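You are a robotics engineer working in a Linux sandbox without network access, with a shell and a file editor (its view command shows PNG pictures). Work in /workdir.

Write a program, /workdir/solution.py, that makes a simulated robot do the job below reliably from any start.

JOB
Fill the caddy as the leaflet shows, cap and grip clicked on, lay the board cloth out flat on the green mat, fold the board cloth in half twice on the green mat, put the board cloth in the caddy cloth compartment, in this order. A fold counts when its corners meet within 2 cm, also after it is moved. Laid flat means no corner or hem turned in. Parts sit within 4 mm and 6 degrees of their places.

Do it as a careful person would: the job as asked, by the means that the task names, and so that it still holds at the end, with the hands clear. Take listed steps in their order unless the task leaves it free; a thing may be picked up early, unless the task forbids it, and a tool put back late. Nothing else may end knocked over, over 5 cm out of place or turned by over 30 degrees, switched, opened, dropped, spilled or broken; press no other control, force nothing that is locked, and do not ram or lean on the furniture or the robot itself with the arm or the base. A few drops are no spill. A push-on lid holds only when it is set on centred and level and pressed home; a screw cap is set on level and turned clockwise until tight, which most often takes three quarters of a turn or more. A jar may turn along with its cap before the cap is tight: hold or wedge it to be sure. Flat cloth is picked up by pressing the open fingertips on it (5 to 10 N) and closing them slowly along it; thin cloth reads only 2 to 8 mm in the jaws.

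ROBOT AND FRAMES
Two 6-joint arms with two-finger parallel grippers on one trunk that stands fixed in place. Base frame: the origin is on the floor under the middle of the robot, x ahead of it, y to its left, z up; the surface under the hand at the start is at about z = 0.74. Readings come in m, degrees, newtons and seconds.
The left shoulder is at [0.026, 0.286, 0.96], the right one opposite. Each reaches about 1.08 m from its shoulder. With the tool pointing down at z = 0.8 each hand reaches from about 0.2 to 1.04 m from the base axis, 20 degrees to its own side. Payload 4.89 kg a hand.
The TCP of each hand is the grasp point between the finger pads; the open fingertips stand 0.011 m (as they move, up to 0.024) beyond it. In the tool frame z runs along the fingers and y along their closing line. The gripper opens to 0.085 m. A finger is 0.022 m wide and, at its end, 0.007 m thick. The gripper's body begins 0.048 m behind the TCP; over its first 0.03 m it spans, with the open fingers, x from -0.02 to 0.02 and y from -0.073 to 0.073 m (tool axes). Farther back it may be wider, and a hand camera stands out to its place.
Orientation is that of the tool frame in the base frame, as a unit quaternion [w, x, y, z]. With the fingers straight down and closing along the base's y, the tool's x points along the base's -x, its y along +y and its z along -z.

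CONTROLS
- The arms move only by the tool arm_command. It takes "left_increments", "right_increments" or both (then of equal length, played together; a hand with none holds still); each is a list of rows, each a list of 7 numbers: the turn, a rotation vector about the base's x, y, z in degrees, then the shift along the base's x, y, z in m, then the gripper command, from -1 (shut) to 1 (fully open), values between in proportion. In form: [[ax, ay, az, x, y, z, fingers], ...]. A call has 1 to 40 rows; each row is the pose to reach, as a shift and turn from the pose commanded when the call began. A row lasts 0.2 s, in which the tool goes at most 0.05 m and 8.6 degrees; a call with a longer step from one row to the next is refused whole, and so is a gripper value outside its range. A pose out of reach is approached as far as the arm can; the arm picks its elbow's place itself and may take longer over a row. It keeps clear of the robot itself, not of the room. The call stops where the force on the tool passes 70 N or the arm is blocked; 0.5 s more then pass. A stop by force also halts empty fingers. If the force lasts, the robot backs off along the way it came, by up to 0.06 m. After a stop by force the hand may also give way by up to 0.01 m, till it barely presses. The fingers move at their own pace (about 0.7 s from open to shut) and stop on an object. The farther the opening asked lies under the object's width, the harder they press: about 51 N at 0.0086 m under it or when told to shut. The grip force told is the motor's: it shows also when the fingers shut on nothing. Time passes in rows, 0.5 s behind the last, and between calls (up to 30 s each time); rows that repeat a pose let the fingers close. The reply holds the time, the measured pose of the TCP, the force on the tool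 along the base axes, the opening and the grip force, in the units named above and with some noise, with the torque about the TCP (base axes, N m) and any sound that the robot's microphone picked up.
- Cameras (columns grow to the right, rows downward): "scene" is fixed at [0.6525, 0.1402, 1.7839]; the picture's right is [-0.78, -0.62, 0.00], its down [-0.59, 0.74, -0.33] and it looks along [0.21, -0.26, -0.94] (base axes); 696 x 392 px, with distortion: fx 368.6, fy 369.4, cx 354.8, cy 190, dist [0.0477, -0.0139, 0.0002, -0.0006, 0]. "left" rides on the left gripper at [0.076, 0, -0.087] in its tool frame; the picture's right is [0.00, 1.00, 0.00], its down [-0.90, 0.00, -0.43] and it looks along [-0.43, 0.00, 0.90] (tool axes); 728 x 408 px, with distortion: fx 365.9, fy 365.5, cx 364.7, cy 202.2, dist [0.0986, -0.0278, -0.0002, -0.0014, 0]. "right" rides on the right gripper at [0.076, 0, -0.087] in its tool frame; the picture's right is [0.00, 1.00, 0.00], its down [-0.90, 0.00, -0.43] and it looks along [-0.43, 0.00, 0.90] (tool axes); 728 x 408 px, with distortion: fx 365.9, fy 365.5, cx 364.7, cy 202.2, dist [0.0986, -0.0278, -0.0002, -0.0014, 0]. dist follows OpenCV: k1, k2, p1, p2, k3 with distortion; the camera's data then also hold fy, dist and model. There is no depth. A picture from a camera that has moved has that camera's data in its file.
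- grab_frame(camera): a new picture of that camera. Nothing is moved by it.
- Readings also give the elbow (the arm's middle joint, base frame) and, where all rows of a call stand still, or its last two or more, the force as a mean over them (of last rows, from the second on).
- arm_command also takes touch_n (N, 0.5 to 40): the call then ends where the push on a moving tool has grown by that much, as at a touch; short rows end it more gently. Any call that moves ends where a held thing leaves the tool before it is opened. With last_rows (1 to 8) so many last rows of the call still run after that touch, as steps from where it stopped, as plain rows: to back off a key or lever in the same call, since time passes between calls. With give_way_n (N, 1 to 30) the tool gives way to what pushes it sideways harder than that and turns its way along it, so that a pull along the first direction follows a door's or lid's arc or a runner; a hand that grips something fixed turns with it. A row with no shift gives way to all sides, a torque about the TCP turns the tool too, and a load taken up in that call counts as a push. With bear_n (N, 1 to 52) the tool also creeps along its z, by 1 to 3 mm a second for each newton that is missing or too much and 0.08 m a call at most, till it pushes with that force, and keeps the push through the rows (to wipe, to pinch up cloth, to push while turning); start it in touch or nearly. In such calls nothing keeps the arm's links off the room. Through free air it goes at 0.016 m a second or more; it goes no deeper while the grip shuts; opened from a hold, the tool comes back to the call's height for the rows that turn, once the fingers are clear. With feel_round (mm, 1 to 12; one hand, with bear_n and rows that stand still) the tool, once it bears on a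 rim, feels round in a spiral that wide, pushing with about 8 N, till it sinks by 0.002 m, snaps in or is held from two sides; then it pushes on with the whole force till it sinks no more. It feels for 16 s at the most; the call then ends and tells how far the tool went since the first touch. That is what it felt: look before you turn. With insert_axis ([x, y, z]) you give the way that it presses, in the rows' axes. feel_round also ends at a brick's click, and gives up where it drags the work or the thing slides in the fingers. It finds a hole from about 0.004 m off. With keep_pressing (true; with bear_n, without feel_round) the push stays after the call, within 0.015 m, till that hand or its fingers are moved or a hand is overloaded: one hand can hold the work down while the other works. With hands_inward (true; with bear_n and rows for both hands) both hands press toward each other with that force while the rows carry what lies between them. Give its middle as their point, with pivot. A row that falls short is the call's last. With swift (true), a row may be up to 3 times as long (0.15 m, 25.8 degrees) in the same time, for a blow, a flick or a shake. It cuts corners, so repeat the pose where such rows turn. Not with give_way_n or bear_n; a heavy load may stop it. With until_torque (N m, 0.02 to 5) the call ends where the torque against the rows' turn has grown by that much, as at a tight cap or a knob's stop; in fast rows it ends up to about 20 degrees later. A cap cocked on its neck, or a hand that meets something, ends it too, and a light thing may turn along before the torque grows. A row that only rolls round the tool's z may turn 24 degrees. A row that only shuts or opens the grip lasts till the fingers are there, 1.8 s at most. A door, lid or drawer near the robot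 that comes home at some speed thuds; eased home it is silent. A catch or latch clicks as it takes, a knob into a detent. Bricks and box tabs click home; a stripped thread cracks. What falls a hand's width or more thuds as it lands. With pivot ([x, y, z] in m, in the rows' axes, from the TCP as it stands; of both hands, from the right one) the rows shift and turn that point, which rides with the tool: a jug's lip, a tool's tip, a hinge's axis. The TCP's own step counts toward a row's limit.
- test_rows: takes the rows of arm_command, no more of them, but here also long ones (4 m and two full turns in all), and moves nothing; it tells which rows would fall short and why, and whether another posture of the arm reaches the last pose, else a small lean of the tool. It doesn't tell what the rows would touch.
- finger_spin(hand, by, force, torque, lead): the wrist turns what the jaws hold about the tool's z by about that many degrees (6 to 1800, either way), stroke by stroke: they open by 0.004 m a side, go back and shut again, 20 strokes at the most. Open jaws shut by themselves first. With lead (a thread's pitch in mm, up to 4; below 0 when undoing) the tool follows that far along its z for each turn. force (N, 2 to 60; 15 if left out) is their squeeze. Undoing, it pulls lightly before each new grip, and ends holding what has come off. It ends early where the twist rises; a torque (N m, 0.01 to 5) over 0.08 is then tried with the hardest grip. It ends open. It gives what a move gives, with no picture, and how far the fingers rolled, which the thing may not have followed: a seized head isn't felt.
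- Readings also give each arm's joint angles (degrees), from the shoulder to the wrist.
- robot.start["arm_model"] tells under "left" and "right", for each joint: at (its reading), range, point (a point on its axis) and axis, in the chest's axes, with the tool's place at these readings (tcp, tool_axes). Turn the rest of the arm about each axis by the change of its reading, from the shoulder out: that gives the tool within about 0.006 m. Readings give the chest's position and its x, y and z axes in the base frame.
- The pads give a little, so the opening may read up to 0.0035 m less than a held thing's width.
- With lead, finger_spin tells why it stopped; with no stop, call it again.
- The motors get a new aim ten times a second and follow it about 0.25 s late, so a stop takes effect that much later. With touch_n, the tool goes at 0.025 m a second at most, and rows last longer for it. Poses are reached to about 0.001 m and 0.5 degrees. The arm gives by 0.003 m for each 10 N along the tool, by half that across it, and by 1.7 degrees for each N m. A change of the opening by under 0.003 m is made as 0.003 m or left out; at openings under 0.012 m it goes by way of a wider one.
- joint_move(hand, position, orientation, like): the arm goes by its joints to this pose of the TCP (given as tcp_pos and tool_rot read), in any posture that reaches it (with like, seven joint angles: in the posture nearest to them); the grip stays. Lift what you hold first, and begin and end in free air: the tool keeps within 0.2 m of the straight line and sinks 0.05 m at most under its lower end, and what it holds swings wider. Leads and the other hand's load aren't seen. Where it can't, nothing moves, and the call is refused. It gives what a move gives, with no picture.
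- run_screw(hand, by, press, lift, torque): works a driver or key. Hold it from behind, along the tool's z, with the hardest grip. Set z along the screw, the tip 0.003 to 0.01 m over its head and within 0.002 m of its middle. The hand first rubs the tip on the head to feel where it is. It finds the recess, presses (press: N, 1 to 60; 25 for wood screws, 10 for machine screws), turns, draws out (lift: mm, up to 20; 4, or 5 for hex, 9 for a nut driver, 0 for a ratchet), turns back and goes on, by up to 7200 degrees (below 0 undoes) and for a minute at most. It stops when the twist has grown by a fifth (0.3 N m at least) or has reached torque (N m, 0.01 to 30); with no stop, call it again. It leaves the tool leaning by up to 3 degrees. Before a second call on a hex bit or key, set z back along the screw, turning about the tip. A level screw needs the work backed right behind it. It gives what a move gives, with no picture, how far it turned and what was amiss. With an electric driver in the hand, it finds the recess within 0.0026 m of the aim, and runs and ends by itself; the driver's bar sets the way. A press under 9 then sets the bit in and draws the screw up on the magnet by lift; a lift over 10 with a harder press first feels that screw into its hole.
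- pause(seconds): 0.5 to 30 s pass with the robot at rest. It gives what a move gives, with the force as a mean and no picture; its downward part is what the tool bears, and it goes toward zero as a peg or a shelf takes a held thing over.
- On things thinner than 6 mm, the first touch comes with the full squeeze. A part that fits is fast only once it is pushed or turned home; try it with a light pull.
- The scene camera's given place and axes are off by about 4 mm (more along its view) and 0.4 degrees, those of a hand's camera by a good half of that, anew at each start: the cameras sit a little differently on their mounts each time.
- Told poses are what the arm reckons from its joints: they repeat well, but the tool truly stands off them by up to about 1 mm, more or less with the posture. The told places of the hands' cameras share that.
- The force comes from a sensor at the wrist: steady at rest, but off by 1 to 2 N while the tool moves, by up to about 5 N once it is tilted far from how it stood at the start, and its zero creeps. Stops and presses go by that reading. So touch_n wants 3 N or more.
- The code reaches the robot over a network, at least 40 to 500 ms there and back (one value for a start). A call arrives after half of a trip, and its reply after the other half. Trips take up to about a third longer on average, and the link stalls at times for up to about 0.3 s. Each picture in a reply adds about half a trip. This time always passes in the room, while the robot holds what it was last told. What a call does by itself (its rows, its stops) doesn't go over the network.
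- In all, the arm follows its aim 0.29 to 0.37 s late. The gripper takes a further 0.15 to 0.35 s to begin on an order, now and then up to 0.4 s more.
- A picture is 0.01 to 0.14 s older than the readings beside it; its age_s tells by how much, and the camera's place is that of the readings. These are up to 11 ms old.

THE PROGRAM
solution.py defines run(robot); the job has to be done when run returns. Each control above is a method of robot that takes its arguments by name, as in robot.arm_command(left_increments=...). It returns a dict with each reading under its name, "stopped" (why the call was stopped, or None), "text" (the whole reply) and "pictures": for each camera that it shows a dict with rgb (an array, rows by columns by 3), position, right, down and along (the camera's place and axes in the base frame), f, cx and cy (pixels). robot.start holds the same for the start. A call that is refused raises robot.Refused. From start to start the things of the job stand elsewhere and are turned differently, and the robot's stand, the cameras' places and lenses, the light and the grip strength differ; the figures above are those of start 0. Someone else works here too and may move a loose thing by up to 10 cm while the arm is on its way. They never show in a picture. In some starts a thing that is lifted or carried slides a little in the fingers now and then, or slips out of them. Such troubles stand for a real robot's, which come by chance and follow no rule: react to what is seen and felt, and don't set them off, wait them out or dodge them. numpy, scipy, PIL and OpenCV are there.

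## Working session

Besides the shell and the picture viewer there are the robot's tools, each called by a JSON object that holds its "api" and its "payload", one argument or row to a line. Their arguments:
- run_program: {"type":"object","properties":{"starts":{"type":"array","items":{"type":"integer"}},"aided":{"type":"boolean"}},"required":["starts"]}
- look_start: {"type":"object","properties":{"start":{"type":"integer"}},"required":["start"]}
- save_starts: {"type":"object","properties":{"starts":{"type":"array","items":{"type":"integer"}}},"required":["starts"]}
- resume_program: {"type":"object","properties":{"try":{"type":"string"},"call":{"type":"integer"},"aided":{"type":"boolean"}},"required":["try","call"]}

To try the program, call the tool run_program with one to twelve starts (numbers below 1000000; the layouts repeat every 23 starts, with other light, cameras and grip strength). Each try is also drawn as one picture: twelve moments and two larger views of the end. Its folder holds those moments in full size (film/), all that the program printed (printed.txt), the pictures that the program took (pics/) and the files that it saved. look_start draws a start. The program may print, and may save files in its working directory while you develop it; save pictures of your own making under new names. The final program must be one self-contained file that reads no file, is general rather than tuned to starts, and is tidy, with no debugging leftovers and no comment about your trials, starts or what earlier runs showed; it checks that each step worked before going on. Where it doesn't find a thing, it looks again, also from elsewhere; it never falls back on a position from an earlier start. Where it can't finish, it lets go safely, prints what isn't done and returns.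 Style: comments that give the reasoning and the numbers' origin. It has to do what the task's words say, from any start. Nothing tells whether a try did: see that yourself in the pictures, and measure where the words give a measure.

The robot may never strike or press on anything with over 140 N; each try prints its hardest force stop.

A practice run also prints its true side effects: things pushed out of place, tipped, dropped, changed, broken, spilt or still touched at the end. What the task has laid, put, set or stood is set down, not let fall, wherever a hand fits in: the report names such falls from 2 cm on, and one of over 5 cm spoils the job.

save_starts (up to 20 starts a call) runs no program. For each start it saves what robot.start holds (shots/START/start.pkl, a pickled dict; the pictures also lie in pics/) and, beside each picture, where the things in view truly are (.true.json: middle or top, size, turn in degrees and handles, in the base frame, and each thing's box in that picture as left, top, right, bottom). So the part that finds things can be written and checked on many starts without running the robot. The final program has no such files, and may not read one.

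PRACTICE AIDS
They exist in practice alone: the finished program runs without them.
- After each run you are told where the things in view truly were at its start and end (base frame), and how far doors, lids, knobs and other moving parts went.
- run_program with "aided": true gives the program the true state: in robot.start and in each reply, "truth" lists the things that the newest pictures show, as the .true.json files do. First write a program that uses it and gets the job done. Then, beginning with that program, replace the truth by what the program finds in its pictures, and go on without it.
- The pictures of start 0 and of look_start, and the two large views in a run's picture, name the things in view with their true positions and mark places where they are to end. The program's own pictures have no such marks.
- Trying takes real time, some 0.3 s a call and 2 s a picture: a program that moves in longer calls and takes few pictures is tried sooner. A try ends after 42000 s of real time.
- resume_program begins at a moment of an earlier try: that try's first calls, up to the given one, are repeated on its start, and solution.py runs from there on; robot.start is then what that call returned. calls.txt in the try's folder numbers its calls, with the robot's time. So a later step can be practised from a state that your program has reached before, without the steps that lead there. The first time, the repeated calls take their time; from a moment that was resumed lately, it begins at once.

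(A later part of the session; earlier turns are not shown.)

```bash
cd /workdir && mkdir -p dev/src_124 && cp src/*.py dev/src_124/ && wc -l src/*.py && cat dev/b.sh && cat src/z_dbg.py && cat src/g_run.py
```

```text
   293 src/a_base.py
   154 src/b_things.py
   289 src/c_eyes.py
   242 src/c_see.py
   573 src/d_kit.py
   140 src/e_shape.py
   710 src/f_cloth.py
    19 src/g_run.py
    11 src/t_all.py
    13 src/t_cloth.py
     7 src/t_drag.py
    19 src/t_draw.py
    23 src/t_drop.py
    15 src/t_f.py
    13 src/t_k.py
    13 src/t_k0.py
     8 src/t_kit.py
    27 src/t_lab.py
    38 src/t_lib.py
    11 src/t_res.py
    24 src/t_survey.py
    46 src/t_truth.py
     7 src/t_x.py
    25 src/t_y.py
    18 src/z_dbg.py
  2738 total
#!/bin/bash
/workdir/dev/build.sh a_base.py z_dbg.py b_things.py c_see.py c_eyes.py d_kit.py e_shape.py f_cloth.py "$@"
import pickle, os  #DBG
_LOG = []  #DBG
_N = [0]  #DBG
def dbg(*a, loud=False):  #DBG
    line = ' '.join(('%.4f' % x if isinstance(x, float) else str(x)) for x in a)  #DBG
    open('log.txt', 'a').write(line + '\n')  #DBG
    if loud: print(line)  #DBG
def keep(arms, pic, camera):  #DBG
    _N[0] += 1; name = 'v%03d_%s' % (_N[0], camera)  #DBG
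    cv2.imwrite(name + '.png', pic['rgb'][:, :, ::-1])  #DBG
    pickle.dump(dict({k: v for k, v in pic.items() if k != 'rgb'}, truth=arms.truth, camera=camera, state={k: v for k, v in arms.last.items() if k.startswith(('left', 'right', 'time'))}), open(name + '.pkl', 'wb'))  #DBG
    dbg('  pic', name, arms.last['time'])  #DBG
LOOP, CAP = True, 1850  #DBG
_RNG = np.random.default_rng(int.from_bytes(os.urandom(4), 'little'))  #DBG
def pick(name, *values):  #DBG
    v = values[_RNG.integers(len(values))]; dbg('PICK', name, v); return v  #DBG
LAB, LEANS = False, (40,)  #DBG
RELAY = 2  #DBG
# ---------------------------------------------------------------- the job

def run(robot):
    arms = Arms(robot)
    eyes = Eyes(arms)
    kit = Kit(arms, eyes)
    cloth = Cloth(arms, eyes, kit)
    steps = [('filling the caddy', kit, [eyes.survey, kit.fill]),
             ('spreading, folding and stowing the cloth', cloth, [kit.park_caddy, cloth.put_away])]
    for name, worker, actions in steps:
        try:
            for action in actions:
                action()
            dbg('DONE', name, '%.0f' % arms.last['time'], loud=True)  #DBG
            pickle.dump(dict(things=[(k, t.name, t.p, t.R, [(c.name, c.p, c.R, c.sunk) for c in t.contents]) for k, t in eyes.things.items()], mounts=eyes.mounts, mat=eyes.mat.p, fixed=eyes.fixed), open('eyes.pkl', 'wb'))  #DBG
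        except (Trouble, robot.Refused) as trouble:
            print(f'Not done: {name}, because {trouble}.')
            break
    arms.go(PARK)
```

```bash
cd /workdir && sed -n 1,420p src/f_cloth.py
```

```text
# ---------------------------------------------------------------- spreading, folding, stowing

BITE = 0.04     # the opening with which the cloth is pinched


def tips(xyz, R, gap=0.):
    """The pose that has the middle between the fingertips at this point."""
    return np.array(xyz, float) - tip(gap) * R[:, 2], R


def hovering(xy, R, gap, distance=0.14):
    """From where the fingers come down on a spot: along their own axis, which keeps the two arms apart."""
    return tips(at(xy, MAT_Z) - distance * R[:, 2], R, gap)


class Pair:
    """The hands as one body: for each, its fingertips' place from their middle and its orientation."""

    def __init__(self, hands):
        self.hands = hands

    @classmethod
    def abreast(cls, width, spin, lean):
        return cls({hand: (np.array([0, -SIDE[hand] * width / 2, 0]), tool(SIDE[hand] * spin, lean))
                    for hand in HANDS})

    def poses(self, x, y, z, tilt=0., spin=0.):
        """The hands' poses, with the fingers tilted forward by at least that, and more for reach."""
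        for more in range(0, 40, 2):
            swing = ry(-tilt - more) @ rz(spin)
            poses = {hand: tips([x, y, z] + swing @ place, swing @ R) for hand, (place, R) in self.hands.items()}
            if all(posture(hand, *pose)[0] < MAX_STRETCH for hand, pose in poses.items()):
                break
        if more: dbg('   more tilt', x, y, z, tilt, more)  #DBG
        return poses

    def ways(self, stops):
        poses = [self.poses(*stop) for stop in stops]
        return {hand: [pose[hand] for pose in poses] for hand in self.hands}


class Spoilt(Exception):
    """A move went wrong, and the cloth has to be looked at anew."""


class Cloth:
    def __init__(self, arms, eyes, kit):
        self.arms, self.eyes, self.kit = arms, eyes, kit
        self.seen = None    # its latest outline
        self.tried = []     # where corners were pinched
        self.tolerance = 0.024
        self.zero = 0.      # what the force sensors read just before the fingers touched down

    @property
    def y(self):
        return self.eyes.mat.p[1]

    # ---- looking

    def park(self, hand):
        if norm(self.arms.pos(hand) - PARK[hand][0]) > 0.01:
            self.arms.gap[hand] = OPEN
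            self.arms.travel(hand, PARK[hand])

    def calibrate(self):
        """Three views of the mat's edges tell how the left camera sits on its mount."""
        self.park(RIGHT)
        self.eyes.find_mat()
        pictures = self.eyes.around(LEFT, self.eyes.mat.p, 0.42, (90, 0, -90))
        self.eyes.mat = fit(self.eyes.mat, pictures, STANDING, reaches=(12, 8, 5, 3, 2.5), calibrate=True)
        dbg('mat', self.eyes.mat.p, self.eyes.mat.yaw, self.eyes.mat.match, self.eyes.mounts[LEFT])  #DBG

    def view(self, target, distance):
        """The hand that is nearer to the target, and its picture from above; the other keeps out of the way."""
        hand, other = (LEFT, RIGHT) if target[1] > min(self.y - 0.12, -0.07) else (RIGHT, LEFT)
        self.park(other)
        self.arms.gap[hand] = OPEN
        return hand, self.eyes.look(hand, at(target, TABLE), SIDE[hand] * 90, distance)

    def whereabouts(self):
        plan = Plan([TABLE_EDGE - 0.05, self.y - 0.7], [1.15, self.y + 0.8], 0.004)
        for y in (0.2, -0.1, -0.4, 0.5):
            _, picture = self.view([0.8, self.y + y], 0.52)
            for patch in plan.patches(plan.votes([picture], 'orange', MAT_Z) > 0.5, 0.004, 0.01):
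                return patch.mean(0)
        raise Trouble('the cloth is nowhere to be seen')

    def look(self, target, distance, z=MAT_Z + 0.001):
        """Get the cloth's whole outline. Returns the hand that saw it."""
        for _ in range(5):
            hand, picture = self.view(target, distance)
            plan = Plan(np.subtract(target[:2], 0.3), np.add(target[:2], 0.3), 0.001)
            mask = plan.votes([picture], 'orange', z) > 0.5
            mask = cv2.morphologyEx(np.uint8(mask), cv2.MORPH_CLOSE, plan.disc(0.002))
            if mask.sum() * plan.cell ** 2 < 0.004:
                target = self.whereabouts()
                continue
            self.seen = Outline(plan, mask)
            self.audit(picture, plan, z)  #DBG
            shown = cv2.erode(picture.sample(plan.where(picture, z), picture.free), plan.disc(0.003), borderValue=0)
            if plan.read(shown, self.seen.xy).all():
                return hand
            target, distance = self.seen.middle, min(distance + 0.06, 0.58)
        raise Trouble('the cloth cannot be seen as a whole')

    def truth(self, tag, camera=None):  #DBG
        if camera and self.arms.robot.start.get('truth'): self.arms.picture(camera)  #DBG
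        for t in self.arms.truth or ():  #DBG
            if t['name'] == 'board cloth':  #DBG
                C = np.array(t['own_corners']); self.C = C; d = sorted(norm(a - b) for i, a in enumerate(C) for b in C[:i])  #DBG
                dbg('TRUE', tag, '%.0f' % self.arms.last['time'], C.round(3).tolist(), 'open', t['lies_open'], 'top', t['top_z'], 'pairs', (np.array(d) * 1000).round().astype(int).tolist())  #DBG
                return d  #DBG

    def audit(self, picture, plan, z):  #DBG
        o = self.seen; self.C = np.zeros((0, 3)); self.truth('look')  #DBG
        dbg('  seen area %.4f' % o.area, 'quad', o.quad.round(3).tolist(), 'sides', (o.sides * 1000).round().astype(int), 'missing', (o.missing * 1000).round().astype(int))  #DBG
        im = np.clip(picture.sample(plan.where(picture, z))[::-1, ::-1, ::-1] * 190, 0, 255).astype(np.uint8).copy()  #DBG
        px = lambda q: (int(len(im[0]) - 1 - (q[1] - plan.low[1]) / plan.cell), int(len(im) - 1 - (q[0] - plan.low[0]) / plan.cell))  #DBG
        for k, q in enumerate(self.C): cv2.circle(im, px(q), 5, (255, 0, 0), -1)  #DBG
        cv2.imwrite('t%03d.png' % _N[0], im)  #DBG

    # ---- the hands' moves

    def fingertips(self, hand):
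        return self.arms.pos(hand) + tip(0) * self.arms.rot(hand)[:, 2]

    def orientation(self, hand, places, spins, leans, gap):
        """The orientation nearest to the first spin and lean in which the hand gets to all the places."""
        options = [(abs(spin - spins[0]) + 0.7 * abs(lean - leans[0]), tool(spin, lean))
                   for spin in spins for lean in leans]
        obstacles = self.eyes.obstacles()
        for _, R in sorted(options, key=lambda option: option[0]):
            p = np.array([pose[0] for xy in places for pose in (tips(at(xy, TABLE), R, gap), hovering(xy, R, gap))])
            Rs = np.tile(R, (len(p), 1, 1))
            if in_reach(hand, p, Rs).all() and clearance(hand, p, Rs, gap, obstacles).min() > 0.006:
                return R
        return None

    def touch(self, spots, gap, over=0.016, distance=0.14):
        """Set the fingertips down on these spots: for each hand a place and an orientation."""
        arms = self.arms
        if any(R is None for _, R in spots.values()):
            raise Spoilt
        arms.gap.update({hand: gap for hand in spots})
        if not arms.go({hand: [hovering(xy, R, gap, distance), tips(at(xy, MAT_Z + over), R, gap)]
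                        for hand, (xy, R) in spots.items()}, hold=3):
            raise Spoilt
        self.zero = float(np.clip(max(arms.force(hand)[2] for hand in spots), -2, 3))
        for hand, (xy, R) in spots.items():
            arms.move(hand, tips(at(xy, TABLE - 0.005), R, gap), touch_n=4)

    def pressing(self, force):
        return dict(bear_n=force + self.zero, insert_axis=DOWN)

    def holding(self, hand):
        """The jaws read 0 when they are empty, 0.002 on a single ridge of cloth and 0.008 on a wad."""
        return 0.001 < self.arms.opening(hand) < 0.012

    def pinch(self, hands, thickness=0.0045):
        """Close slowly while pressing on the cloth, which rises in a ridge between the fingers."""
        for rows, force in ((5, 8), (3, 4)):    # weak jaws stick on the mat until the push is eased
            self.arms.grip({hand: 0 for hand in hands}, rows=rows, hold=2, **self.pressing(force))
            dbg('  pinched', [(h, self.fingertips(h).round(4).tolist(), self.arms.opening(h)) for h in hands])  #DBG
            if max(map(self.arms.opening, hands)) < thickness:
                break
        if not all(map(self.holding, hands)):
            raise Spoilt

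    def carry(self, ways, **options):
        arms = self.arms
        done = arms.go(ways, **options)
        for _ in range(3):      # a wad that gives in the jaws stops the move too
            if 'left the tool' in (arms.last['stopped'] or '') and all(map(self.holding, ways)):
                done = arms.send(arms.rest)
        if not done or not all(map(self.holding, ways)):
            dbg('LOST', [self.arms.opening(h) for h in ways], self.arms.last['stopped'])  #DBG
            raise Spoilt

    def let_go(self, gap, back):
        """Open, draw the fingers out of the cloth that way, and rise."""
        arms = self.arms
        arms.grip({hand: gap for hand in back}, rows=2)
        arms.go({hand: [(arms.pos(hand) + back[hand], None), (arms.pos(hand) + back[hand] + 0.1 * UP, None)]
                 for hand in back}, step=0.025)

    def along_fingers(self):
        return {hand: -0.04 * self.arms.rot(hand)[:, 2] for hand in HANDS}

    def rise(self, *hands):
        self.arms.go({hand: [(self.arms.pos(hand) + by, None) for by in ([0, 0, 0.04], [-0.02, 0, 0.13])] for hand in hands})

    def settle(self):
        """After a mishap: lay on the table whatever the hands still hold, and let go."""
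        arms = self.arms
        held = [hand for hand in HANDS if self.holding(hand)]
        keeper = [hand for hand in held if self.fingertips(hand)[2] > 0.765][:1]
        for hand in HANDS:
            if hand not in keeper and norm(arms.pos(hand) - PARK[hand][0]) > 0.01:
                self.let_go(0.03, {hand: 0.01 * UP})
                self.park(hand)
        try:
            for hand in keeper:
                self.trail(hand)
        except Spoilt:      # that hand lost it too
            self.let_go(0.03, {hand: 0.01 * UP for hand in keeper})

    # ---- spreading

    def corner_grip(self, hand, corner, depth):
        """Leaning back a little, the fingers press with their inner edge, where the corner is wide enough."""
        xy = corner.xy + depth * corner.into
        R = self.orientation(hand, [xy], [bearing(corner.into)], (-4, -10, -16, -22, 6, 14, 22), BITE)
        return None if R is None or xy[0] < TABLE_EDGE + 0.03 else (xy, R)

    def take_corner(self, corners):
        """Pinch the first of these corners that is in reach and was not just tried. Returns it and the hand."""
        corners = sorted(corners, key=lambda corner: any(norm(corner.xy - xy) < 0.02 for xy in self.tried[-2:]))
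        for corner, hand in product([*corners, *self.seen.spots()], HANDS):
            grips = [self.corner_grip(hand, corner, depth) for depth in (0.022, 0.035)]
            if None not in grips:
                break
        else:
            raise Trouble('the cloth is out of reach')
        self.tried.append(corner.xy)
        self.park(RIGHT if hand == LEFT else LEFT)
        for xy, R in grips:
            self.touch({hand: (xy, R)}, BITE, over=0.06)
            try:
                self.pinch([hand])
                self.carry({hand: tips(at(xy, TABLE + 0.04), R)}, step=0.015, hold=1)
                return corner, hand
            except Spoilt:
                self.let_go(BITE, {hand: 0.01 * UP})
        raise Spoilt

    def open_out(self):
        """Draw a corner at one side away from the heap's long axis: its pleats open like a fan."""
        seen = self.seen
        middle, along = rectangle(seen.xy)
        home = np.array([0.78, self.y])

        def outward(corner):
            return heading(along + 90) * np.sign((corner.xy - middle) @ heading(along + 90))

        def worth(corner):
            return ((corner.xy - middle + 0.3 * (home - middle)) @ outward(corner)
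                    - 0.3 * abs((corner.xy - middle) @ heading(along)) - 0.0012 * max(corner.angle - 105, 0))

        corner, hand = self.take_corner(sorted(seen.corners(), key=worth, reverse=True))
        start = corner.xy
        end = np.clip(start + 0.24 * unit(outward(corner) + 9 * (home - start)), home - [0.1, 0.1], home + [0.1, 0.3])
        dbg('OPEN OUT', hand, start, end)  #DBG
        R = self.orientation(hand, [end], bearing(start - end) + np.array([0, 30, -30, 60, -60, 90, -90, 135, -135, 180]),
                             (0, 10, -10, 20, -20, 30), 0)
        if R is None:
            raise Spoilt
        self.carry({hand: [tips(at(end, TABLE + 0.03), R), tips(at(end, MAT_Z + 0.008), R)]}, step=0.025)
        self.let_go(0.05, {hand: 0.02 * UP})
        return (seen.middle + end) / 2

    def trail(self, hand):
        """Let it hang at full length (its diagonal is 0.41), and lay it down in a line.

        What touches down first hung lowest, so that end of the line is a true corner. The left hand
        lays it aslant, with that end where it reaches best.
        """
        arms = self.arms
        start, end = ([0.88, 0.38], [0.67, 0.02]) if hand == LEFT else ([0.88, self.y], [0.66, self.y + 0.05])
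        alone = Pair({hand: (np.zeros(3), tool())})
        p = arms.pos(hand)
        above = at(p + 0.05 * unit(BASE[hand] - p), max(p[2], 0.98))    # the reach is shorter up there
        self.carry({hand: [(above, None), alone.poses(*start, 1.18, 35)[hand]]}, step=0.03, hold=5)
        self.carry(alone.ways([(*start, 1.14, 35), (*end, 0.765, 10)]), step=0.025)
        self.let_go(0.05, {hand: 0.02 * UP})
        return np.add(start, end) / 2

    def shake_out(self):
        """Hang it from an outlying corner; from a true one, that leaves it with nothing but pleats."""
        middle = self.seen.xy.mean(0)
        _, hand = self.take_corner(sorted(self.seen.corners(), key=lambda corner: (
            -norm(corner.xy - middle) - 0.5 * (corner.xy - middle) @ heading(60))))
        dbg('SHAKE OUT', hand)  #DBG
        return self.trail(hand)

    def end_grips(self):
        """Grips on two opposite corners: only those can lie so far apart."""
        pairs = [(a, b) for a, b in permutations(self.seen.corners(), 2)
                 if norm(a.xy - b.xy) > 0.355 and a.xy[1] - b.xy[1] > 0.15]
        for ends in sorted(pairs, key=lambda ends: -norm(ends[0].xy - ends[1].xy)):
            grips = {hand: self.corner_grip(hand, corner, 0.028) for hand, corner in zip(HANDS, ends)}
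            if None not in grips.values():
                return grips

    def hem_grip(self, hand, stretch, inward):
        """A grip near the start of this stretch of border that raises a ridge along it."""
        for k in range(18, 80, 4):
            along = unit(stretch[k + 40] - stretch[k - 8])
            across = inward * np.array([-along[1], along[0]])
            xy = stretch[k] + (0.008 + BITE / 2) * across
            # Both fingers have to be on the cloth with their whole width.
            if all(self.seen.depth(xy + side * (BITE / 2 + 0.002) * across - FINGER * along) > 0.004 for side in (-1, 1)):
                R = self.orientation(hand, [xy], bearing(along) + np.array([0, 12, -12, 24, -24]),
                                     (12, 6, 18, 0, 24, -6, -12, -18), BITE)
                return None if R is None else (xy, R)

    def hem_grips(self):
        """Grips on both ends of a hem, if one is to be seen that the hands reach."""
        if self.seen.area < 0.031:
            return None     # a heap's border is all folds
        # What hung free in the last lay is now on the far side.
        hems = [hem for hem in self.seen.hems() if hem[0] < 3.5 and hem[1][:, 0].min() > TABLE_EDGE + 0.04]
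        for odd, stretch in sorted(hems, key=lambda hem: hem[0] - 6 * hem[1][:, 0].mean()):
            ends = sorted([(stretch, 1), (stretch[::-1], -1)], key=lambda end: -end[0][0, 1])
            grips = {hand: self.hem_grip(hand, *end) for hand, end in zip(HANDS, ends)}
            dbg('hem %.1f' % odd, [e[0][0].round(3).tolist() for e in ends], [g is not None for g in grips.values()])  #DBG
            # One behind the other, the hands would be in each other's way.
            if None not in grips.values() and grips[LEFT][0][1] - grips[RIGHT][0][1] > 0.07:
                return grips

    def stretch(self):
        """Draw the hands apart until the held edge is taut; returns a width that is just slack."""
        arms = self.arms

        def pull():
            return (arms.force(RIGHT)[1] - arms.force(LEFT)[1]) / 2

        slack = pull()
        for _ in range(30):
            width = self.fingertips(LEFT)[1] - self.fingertips(RIGHT)[1]
            if pull() - slack > 3.5 or width > 0.38:
                break
            self.carry({hand: (arms.pos(hand) - [0, SIDE[hand] * 0.004, 0], None) for hand in HANDS}, hold=2)
        dbg('  stretched', width, pull() - slack, [arms.opening(h) for h in HANDS])  #DBG
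        return width - 0.006

    def hang_and_lay(self, grips):
        """Lift the cloth with both hands, stretch it, and lay it toward the robot.

        Dragged on, it unrolls what is tucked under at its far end. A held hem is let go beyond
        the table's edge, where it falls open.
        """
        arms = self.arms
        self.touch(grips, BITE, over=0.035)
        self.pinch(HANDS)
        width = norm(self.fingertips(LEFT) - self.fingertips(RIGHT))
        self.carry({hand: (arms.pos(hand) + 0.06 * UP, None) for hand in HANDS}, step=0.015, hold=1)
        self.carry(Pair.abreast(width - 0.015, 90, 15).poses(0.8, max(self.y, 0.06), 1.07, 15), step=0.03, hold=3)
        width = self.stretch()
        pair, y = Pair.abreast(width, 90, 15), max(self.y, width / 2 - 0.11)    # the right hand keeps off the caddy
        self.truth('hanging', 'scene')  #DBG
        self.carry(pair.ways([(0.98, y, 1.05, 45)]), step=0.03, hold=3, ease=True)
        self.carry(pair.ways([(0.93, y, 0.98, 45), (0.82, y, 0.86, 45), (0.67, y, 0.775, 40)]), step=0.025, hold=1)
        # Only a sheet that lies open, or did so before, has weight enough on the table to stay there.
        plan = Plan([0.7, y - 0.25], [1.05, y + 0.25], 0.003)
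        area = plan.votes([self.eyes.snap('scene')], 'orange', MAT_Z).sum() * plan.cell ** 2
        dbg('  lying %.4f' % area)  #DBG
        if area > 0.055 or (self.seen.area > 0.062 and 0.22 < width < 0.28):
            self.carry(pair.ways([(TABLE_EDGE - 0.04, y, 0.75, 45)]), step=0.025, hold=1)
        self.let_go(0.03, self.along_fingers())

    def draw_onto_mat(self, force):
        """Press lightly on its far corners, and draw it along until the near hem is on the mat.

        Leaning fingers press with their rear edge, which takes the cloth along; flat tips slide on it.
        Then they glide on over the corners' tips, which may have curled up.
        """
        arms, seen, spots, shifts = self.arms, self.seen, {}, {}
        depth, width = 0.011, 0.02
        for hand, corner in ((LEFT, FAR_LEFT), (RIGHT, FAR_RIGHT)):
            start = seen.inside(corner, depth, width)
            end = np.array([0.964 - depth, self.y - SIDE[hand] * (seen.sides[2] / 2 + 0.001 - width)])
            R = self.orientation(hand, [start, end + [FINGER + depth - 0.004, 0]], SIDE[hand] * np.array([15, 0]), range(30, 46, 3), 0)
            spots[hand], shifts[hand] = (start + [FINGER, 0], R), at(end - start, 0)
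        self.touch(spots, 0)
        arms.go({hand: [(arms.pos(hand) + share * shifts[hand], None) for share in (0, 0, 1)] for hand in HANDS},
                step=0.008, hold=2, **self.pressing(force))
        self.truth('drawn', 'scene')  #DBG
        arms.go({hand: [(arms.pos(hand) + [out * (depth - 0.006), -SIDE[hand] * out * (width - 0.006), up], None)
                        for out, up in ((0, 0.0045), (0, 0.0045), (1, 0.0045), (1, 0))] for hand in HANDS}, step=0.006, hold=2)
        self.rise(*HANDS)

    def iron(self, corner):
        """Flatten a kinked corner: drawn inward, a tip that is bent down unrolls; then it is pressed."""
        arms, quad = self.arms, self.seen.quad
        hand, other = (LEFT, RIGHT) if corner in (NEAR_LEFT, FAR_LEFT) else (RIGHT, LEFT)
        out = unit(quad[corner] - quad.mean(0))
        xy = quad[corner] - 0.024 * out + [FINGER, 0]
        self.park(other)
        self.touch({hand: (xy, self.orientation(hand, [xy + 0.015 * out], [0], range(30, 46, 3), 0))}, 0, over=0.025)
        arms.move(hand, *[(arms.pos(hand) + at(by * out, up), None) for by, up in (
            (-0.008, 0), (-0.008, 0.004), (-0.008, 0.004), (0.006, 0.004), (0.006, 0), (0.006, 0), (0.013, 0))], step=0.004, hold=2)
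        self.rise(hand)

    def on_mat(self):
        return self.eyes.on_mat(np.c_[self.seen.quad, np.full(4, MAT_Z)], 0).all()

    def spread(self):
        self.look(self.whereabouts() if self.seen is None else [0.78, self.y], 0.45)
        lays, force, ironed = 0, 3, False
        for k in range(60):
            seen, target = self.seen, np.array([0.78, self.y])
            if self.arms.last['time'] > CAP: raise Trouble('time cap')  #DBG
            whole, sharp = abs(seen.sides - CLOTH) < 0.009, seen.missing < np.interp(k, [6, 14], [0.007, 0.0095])
            # The near corners will be hidden by the first fold, which turns a kinked one in.
            sharp[:2] = seen.missing[:2] < (np.interp(k, [20, 40], [0.0065, 0.0095]) if ironed else 0.0042)
            lies_open = whole.all() and self.on_mat()
            if lies_open and sharp.all():
                return
            try:
                if lies_open and not ironed and seen.missing.max() < 0.013:
                    ironed = True
                    dbg('IRON', np.flatnonzero(~sharp))  #DBG
                    for corner in np.flatnonzero(~sharp):
                        self.iron(corner)
                elif whole[2] and sharp[2:].all() and seen.quad[2:, 0].max() < 0.87 and seen.area > 0.055:
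                    dbg('DRAW')  #DBG
                    force, ironed = min(force + 2, 9), False    # the fingers may have slid on it the time before
                    self.draw_onto_mat(force)
                elif grips := lays < 5 and (self.hem_grips() or self.end_grips()):
                    lays += 1 if seen.area > 0.06 else 0.5
```

```bash
cd /workdir && sed -n 420,710p src/f_cloth.py
```

```text
                    lays += 1 if seen.area > 0.06 else 0.5
                    dbg('HANG', norm(grips[LEFT][0] - grips[RIGHT][0]))  #DBG
                    self.hang_and_lay(grips)
                elif not self.tried and seen.middle[1] > self.y:
                    target = seen.middle
                    target = self.open_out()
                else:
                    lays, target = 0, seen.middle
                    target = self.shake_out()
            except Spoilt:
                dbg('spoilt')  #DBG
                self.settle()
            self.look(target, 0.52)
        raise Trouble('the cloth does not lie flat')

    # ---- folding

    def lay(self, pair, y, length, end, spin):
        """Lay what hangs double from the hands onto the mat, toward the robot.

        Its corners flare by up to 50 mm, and those that point ahead would be turned under.
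        So they first brush a long way over the mat, until they all trail.
        """
        touch = MAT_Z + length
        self.carry(pair.poses(0.97, y, touch + 0.03, 45, spin), step=0.02, hold=3, ease=True)
        self.truth('turned' if spin else 'hung', 'scene')  #DBG
        self.carry(pair.ways([(x, y, z, 45, spin) for x, z in [
            (0.97, touch - 0.005), (0.94, touch - 0.017), (end + 0.11, touch - 0.034), (end + 0.07, touch - 0.06),
            (end + 0.03, 0.777), (end, 0.76 if spin else 0.753)]]), step=0.015, hold=1)
        self.truth('laid' if spin else 'laid1', 'scene')  #DBG

    def fold_once(self):
        """Lift it by both ends of its middle line, so that it hangs double, and lay it down."""
        quad, y = self.seen.quad, self.y
        ends = {LEFT: quad[[NEAR_LEFT, FAR_LEFT]].mean(0), RIGHT: quad[[NEAR_RIGHT, FAR_RIGHT]].mean(0)}
        across = unit(ends[LEFT] - ends[RIGHT])
        spots = {hand: ends[hand] + SIDE[hand] * 0.02 * across for hand in HANDS}
        lean = next(lean for lean in range(10, 40, 2) if in_reach(RIGHT, *tips(at(spots[RIGHT], 0.9), tool(90, lean))))
        self.touch({hand: (spots[hand], tool(bearing(SIDE[hand] * across), lean)) for hand in HANDS}, BITE)
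        self.pinch(HANDS)
        pair = Pair.abreast(norm(self.fingertips(LEFT) - self.fingertips(RIGHT)), 90, lean)
        self.carry(pair.ways([(quad[:, 0].mean() + 0.02, y, 0.85), (0.87, y, 0.9)]), step=0.02)
        self.lay(pair, y, 0.14, 0.7, 0)
        self.let_go(0.025, self.along_fingers())
        self.look([0.77, y], 0.42)
        dbg('FOLD1', np.round(self.truth('fold1') or [], 3)[:2])  #DBG
        whole = abs(self.seen.sides - [CLOTH, 0.148] * 2) < [0.012, 0.007] * 2
        if not (whole.all() and self.seen.missing[2:].max() < 0.0075 and self.on_mat()):
            raise Spoilt

    def bare_lower_hem(self, hem, out, R):
        """Push the upper layer back by a few millimetres. Returns where the lower one ends, and how much of it shows."""
        arms = self.arms
        for push in (0.008, 0.01, 0.012, 0.015, 0.018, 0.022, None):   # it springs back by about half
            arms.move(LEFT, (arms.pos(LEFT) + 0.012 * UP, None), tips(at(hem + 0.003 * out, MAT_Z + 0.013), R, BITE), hold=2)
            hem, strip = bared_strip(self.eyes.snap(LEFT), hem, out)
            dbg('  strip', hem, strip, loud=LAB); self.truth('bared')  #DBG
            if 0.0038 < strip < 0.012:
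                return hem, strip
            if push is None or strip >= 0.012:
                raise Spoilt
            self.touch({LEFT: (hem - (strip + 0.014 - FINGER) * out, R)}, BITE, distance=0.025)
            arms.shift(LEFT, at((strip - push) * out, 0), step=0.003, hold=1, **self.pressing(5))

    def pinch_hems(self, hem, out):
        """Fingers that press on two layers pinch only the upper one; a ridge in the lower one raises both."""
        arms, R = self.arms, tool(bearing(-out), -3)
        arms.gap[LEFT] = BITE
        arms.travel(LEFT, hovering(hem, R, BITE))
        hem, strip = self.bare_lower_hem(hem, out, R)
        edge, leaning = hem - min(0.0008 + strip / 2, 0.005) * out, tool(bearing(-out), -40)
        xy, z = edge + FINGER * heading(40)[0] * out, FINGER * heading(40)[1]
        arms.move(LEFT, tips(at(xy, MAT_Z + z + 0.008), leaning, BITE), hold=1)
        arms.move(LEFT, tips(at(xy, TABLE + z - 0.005), leaning, BITE), touch_n=4)
        self.pinch([LEFT], 0.0055)
        dbg('  ridge', arms.opening(LEFT), loud=LAB); self.truth('ridge', LEFT)  #DBG
        arms.shift(LEFT, 0.005 * UP, step=0.003)
        arms.grip({LEFT: 0.03}, rows=2)
        inside = hem - (strip + 0.012) * out
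        arms.move(LEFT, (arms.pos(LEFT) + 0.015 * UP, None), tips(at(inside, MAT_Z + 0.022), R, 0.03), tips(at(inside, MAT_Z + 0.0055), R, 0.01), step=0.01, hold=1)
        arms.grip({LEFT: 0}, rows=4, hold=2)
        dbg('  regrip', arms.opening(LEFT), arms.force(LEFT), loud=LAB); self.truth('regrip', LEFT)  #DBG
        if not self.holding(LEFT):
            raise Spoilt

    def fold_again(self):
        """Lift it by both ends of its short middle line, turn it, and lay it down."""
        arms, quad = self.arms, self.seen.quad
        middle, out = quad.mean(0), unit(quad[2:].mean(0) - quad[:2].mean(0))
        crease, R = self.seen.crossing(middle, -out), tool(bearing(out), 25)
        self.pinch_hems(self.seen.crossing(middle, out), out)
        arms.gap[RIGHT] = 0.036
        # The right hand comes in low, because its wrist would meet the left one on the way down.
        arms.travel(RIGHT, hovering(crease - 0.05 * out - [0, 0.1], R, 0.036), hovering(crease - 0.02 * out, R, 0.036, 0.05))
        self.touch({RIGHT: (crease + 0.021 * out, R)}, 0.036, over=0.02, distance=0.035)
        self.pinch([RIGHT])
        self.truth('pinched', LEFT)  #DBG
        ends = {hand: self.fingertips(hand) for hand in HANDS}
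        middle, back = (ends[LEFT] + ends[RIGHT]) / 2, rz(-bearing(out))
        pair = Pair({hand: (back @ (ends[hand] - middle) + [SIDE[hand] * 0.001, 0, 0], back @ arms.rot(hand)) for hand in HANDS})
        # As far right as the mat and the caddy allow, since the right arm has the longer way.
        y = np.clip(self.eyes.things['caddy'].p[1] + 0.37, self.y - 0.07, self.y + 0.07)
        self.carry(pair.poses(*middle[:2], 0.9, 0, bearing(out)), step=0.02, hold=2)
        self.carry(pair.ways([(*(middle[:2] + share * ([0.88, y] - middle[:2])), 0.9, 15 * share, 90 * share)
                              for share in np.arange(1, 7) / 6]))
        self.lay(pair, y, 0.135, 0.69, 90)
        self.let_go(0.025, {hand: 0.04 * unit([-1, 0, 1]) for hand in HANDS})
        self.neaten([0.77, y], [-0.004, 0], 'FOLD2')
        if not self.on_mat():
            raise Spoilt

    def inspect(self, target, floor, way, tag):
        """The hand that looked, the folded cloth's top corner, the outermost one, and how far any two are apart.

        `way` is 1 if they are on the far side, and -1 if on the near one.
        """
        hand, mirror = self.look(target, 0.3, floor + 0.004), np.array([way, 1, 1])
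        seen = self.seen
        d = self.truth(tag)  #DBG
        if seen.area > 0.0255 or (abs(seen.sides - 0.148) > 0.025).any():
            dbg(tag, 'gross')  #DBG
            raise Spoilt
        # From beyond the corner the camera looks into the gaps between the layers.
        corner = at(seen.quad[FAR_LEFT if way > 0 else NEAR_LEFT], TABLE)
        pictures = [self.eyes.look(hand, corner + [way * beyond, beyond, 0], 90 + 45 * way, 0.3).mirrored(mirror)
                    for beyond in (0.03, 0.12)]
        top, outer = stack_corners(pictures, (corner * mirror)[:2], floor)
        # The bottom corner is hidden. What the other layers leave of the cloth's length tells where it is.
        depth, width = seen.spans(way)
        short = max(outer[:, 0].max() - top[0], 0)
        hidden = [2 * depth - short - (CLOTH - 0.002), max(2 * width - (CLOTH + 0.004), 0), 0.004]
        apart = max(norm(outer - top).max(), norm(hidden))
        dbg('VIEW', _N[0] - 1, hand, floor, corner)  #DBG
        dbg(tag, '%.0f' % self.arms.last['time'], 'est %.0f' % (1000 * apart), ((top - outer.max(0)) * 1000).round().astype(int), (1000 * np.array([depth, width])).round().astype(int), 'true %.0f' % (1000 * d[-1]) if d else '', loud=LAB)  #DBG
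        return hand, top * mirror, outer[0] * mirror, apart

    def neaten(self, target, lead, tag):
        """Stroke the top layer until its corner leads the outermost one by about that, and check the fold."""
        arms = self.arms
        for strokes in range(3):
            hand, top, outer, apart = self.inspect(target, MAT_Z, 1, tag)
            short = (outer - top)[:2] + lead
            if norm(short) < 0.009 or strokes == 2:
                break
            stroke = unit(short) * min(norm(short) + 0.003, 0.016)      # it springs back a little
            self.touch({hand: (top[:2] + [FINGER - 0.025, -0.025], tool(0, 20))}, 0, over=0.03, distance=0.1)
            arms.move(hand, arms.pose(hand), (arms.pos(hand) + at(stroke, 0), None), step=0.003, hold=2, **self.pressing(3.5))
            self.rise(hand)
        if apart > self.tolerance:
            raise Spoilt

    # ---- stowing

    def spine(self, pair):
        """The middle of the folded cloth's near side in y, and for each hand its x there."""
        y = self.seen.quad[:2, 1].mean() - 0.004
        return y, {hand: np.interp(y + place[1], *self.seen.quad[:2].T[::-1]) for hand, (place, _) in pair.hands.items()}

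    def pull_off_mat(self):
        """Pull the folded cloth along its diagonal, by the corner where both creases meet.

        Only there are all four layers tied together. One finger pushes against the corner's side
        while the other stands still on top, so that it rises in a ruck between them.
        """
        arms, gap, roll = self.arms, pick('gap', 0.036, 0.046), 12
        xy, R = self.seen.inside(NEAR_RIGHT, pick('inside', 0.01, 0.016), gap / 2 - 0.007), tool(0, 0, roll)
        self.park(LEFT)
        self.touch({RIGHT: (xy, R)}, gap, over=0.022)
        push = np.array([0, gap / 2 - 0.003, 0.002 + tip(0) - tip(gap) - gap / 2 * heading(roll)[1]])
        shares = np.minimum(np.arange(1, 12) / 8, 1)
        arms.send({RIGHT: [(arms.pos(RIGHT) + share * push, R) for share in shares]}, {RIGHT: gap * (1 - shares)})
        dbg('  scooped', [arms.opening(RIGHT)], arms.force(RIGHT), loud=LAB); self.truth('scooped', RIGHT)  #DBG
        way = (TABLE_EDGE - 0.02 - self.seen.quad[NEAR_RIGHT, 0]) * np.array([1, 0.85]) * self.holding(RIGHT)
        arms.move(RIGHT, *[(arms.pos(RIGHT) + at(share * way, up), R) for share, up in ((0, 0.005), (1, 0.005), (1, 0.015))],
                  step=0.012, hold=1)
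        self.truth('pulled', RIGHT)  #DBG
        arms.grip({RIGHT: 0.05}, rows=2, hold=1)    # let go in the air, the ruck springs open
        self.rise(RIGHT)
        self.look(self.seen.middle + way, 0.3, MAT_Z + 0.004)
        self.truth('let'); dbg('  let', self.seen.quad[:2].ravel(), loud=LAB)  #DBG

    def slide_out(self):
        """Press on it where it lies on the bare table, and draw it on.

        Its layers cling to each other (friction 0.45) better than to the table (0.23), so it
        slides as a whole. On the mat (0.65) it would be pulled apart.
        """
        arms, pair = self.arms, Pair.abreast(0.11, 90, 9)
        y, spine = self.spine(pair)
        arms.go(Pair.abreast(0.22, 90, 15).poses(0.63, y, 0.93))
        self.touch({hand: ([min(spine[hand] + 0.04, self.eyes.mat.p[0] - MAT_HALF[0] - 0.006), y + place[1]], ry(-18) @ R)
                    for hand, (place, R) in pair.hands.items()}, 0, over=0.025)
        arms.go({hand: [(arms.pos(hand) - [share * min(spine[hand] - (TABLE_EDGE - 0.022), 0.04), 0, 0], None)
                        for share in (0, 0, 1)] for hand in HANDS}, step=0.008, hold=2, **self.pressing(7))
        dbg('  slid', np.array([*spine.values()]), [arms.force(h) for h in HANDS], loud=LAB)  #DBG
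        self.rise(*HANDS)
        self.look([0.64, y], 0.3, MAT_Z + 0.004)
        self.truth('slid')  #DBG

    def pull_to_edge(self):
        """Bring the folded cloth's spine out over the table's edge, where a finger gets under it."""
        for _ in range(5):
            spine = self.seen.quad[:2, 0].max()
            if spine < TABLE_EDGE - 0.011:
                return
            if spine > 0.63:
                self.pull_off_mat()
            else:
                self.slide_out()
        raise Spoilt

    def take_spine(self, pair):
        """Come at the overhanging spine from behind, raise it on the lower fingers, and close on all four layers."""
        arms, (y, spine) = self.arms, self.spine(pair)
        depth = min(0.008, TABLE_EDGE - 0.005 - max(spine.values()))

        def ways(*stops):
            return {hand: [pair.poses(spine[hand] + depth + ahead, y, z, tilt)[hand] for ahead, z, tilt in stops] for hand in HANDS}

        dbg('  spine', np.array([*spine.values()]))  #DBG
        arms.gap.update({LEFT: 0.05, RIGHT: 0.05})
        arms.go(Pair.abreast(0.22, 90, 11).poses(0.56, y, 0.95, 40))
        arms.go(ways((-0.03, 0.8, 65), (-0.03, 0.745, 65), (0, 0.743, 65)), step=0.025, hold=1)
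        for tilt in (63, 45, 68):   # the spine's round back can prop the jaws open, but not at every tilt
            arms.grip({LEFT: 0.014, RIGHT: 0.014}, rows=3, hold=1)
            arms.go(ways((0.006, 0.756, tilt)), step=0.01, hold=1)
            arms.grip({LEFT: 0, RIGHT: 0}, rows=3, hold=4)
            if max(map(arms.opening, HANDS)) < 0.0055:
                break
            dbg('PROPPED', [arms.opening(h) for h in HANDS], loud=LAB)  #DBG
        self.truth('faces', LEFT)  #DBG
        dbg('  faces', [arms.opening(h) for h in HANDS], [arms.force(h) for h in HANDS])  #DBG
        if not all(map(self.holding, HANDS)):
            raise Spoilt
        self.carry(pair.ways([(0.59, y, 0.78, 35), (0.63, y, 0.85, 30), (0.68, y, 0.92, 20)]), step=0.02, hold=2)

    def stow(self, again=0):
        """Lift the folded cloth by its spine, and draw it over the caddy's near wall into the compartment.

        That way its corners trail; lowered from above, they would be turned under on the slippery floor.
        """
        self.pull_to_edge()
        self.neaten(self.seen.middle, [0.003, -0.003], 'edge')
        self.pull_to_edge()
        if not again:
            self.park(LEFT)
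            self.kit.see_caddy()
            self.kit.park_caddy()
            self.park(RIGHT)
        pair = Pair.abreast(0.118, 90, 11)
        self.take_spine(pair)
        self.truth('taken', 'scene')  #DBG
        if RELAY and again < RELAY and self.arms.last['time'] < CAP - 100:  #DBG
            y = np.clip(self.eyes.things['caddy'].p[1] + 0.37, self.y - 0.07, self.y + 0.07)  #DBG
            self.lay(pair, y, 0.13, 0.69, 0)  #DBG
            self.let_go(0.025, self.along_fingers())  #DBG
            dbg('RELAID')  #DBG
            self.neaten([0.77, y], [-0.004, 0], 'FOLD2')  #DBG
            return self.stow(again + 1)  #DBG
        x, y = self.eyes.things['caddy'].place(COMPARTMENT)[:2] - [0, 0.003]
        wall = x - 0.099
        self.carry(pair.poses(wall + 0.03, y, 0.93, 10), step=0.03, hold=2, ease=True)
        self.truth('over', LEFT)  #DBG
        self.carry(pair.ways([(wall + ahead, y, z, tilt) for ahead, z, tilt in [
            (-0.05, 0.93, 10), (-0.05, 0.88, 5), (-0.045, 0.8, 0), (0.015, 0.792, -15), (0.055, 0.76, -12),
            (0.105, 0.757, -2), (0.152, 0.757, 6)]]), step=0.013, hold=1)
        self.truth('dragged', LEFT)  #DBG
        # The far fingers stroke the spine down as they leave.
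        self.arms.grip({LEFT: 0.018, RIGHT: 0.018}, rows=2)
        self.arms.go(pair.poses(wall + 0.172, y, 0.757, 12), step=0.006, hold=1)
        self.rise(*HANDS)
        if self.inspect([x, y], TABLE + CADDY_FLOOR, -1, 'STOWED')[3] > self.tolerance:
            raise Spoilt

    def put_away(self):
        self.calibrate()
        for k in range(30):
            self.tolerance = 0.024
            self.spread()
            dbg('FLAT %.0f' % self.arms.last['time'])  #DBG
            try:
                self.fold_once()
                self.fold_again()
                self.stow()
                dbg('ACCEPTED')  #DBG
                if LOOP: continue  #DBG
                return
            except Spoilt:
                dbg('SPOILT')  #DBG
                self.settle()
        raise Trouble('the cloth is not folded and stowed')
```

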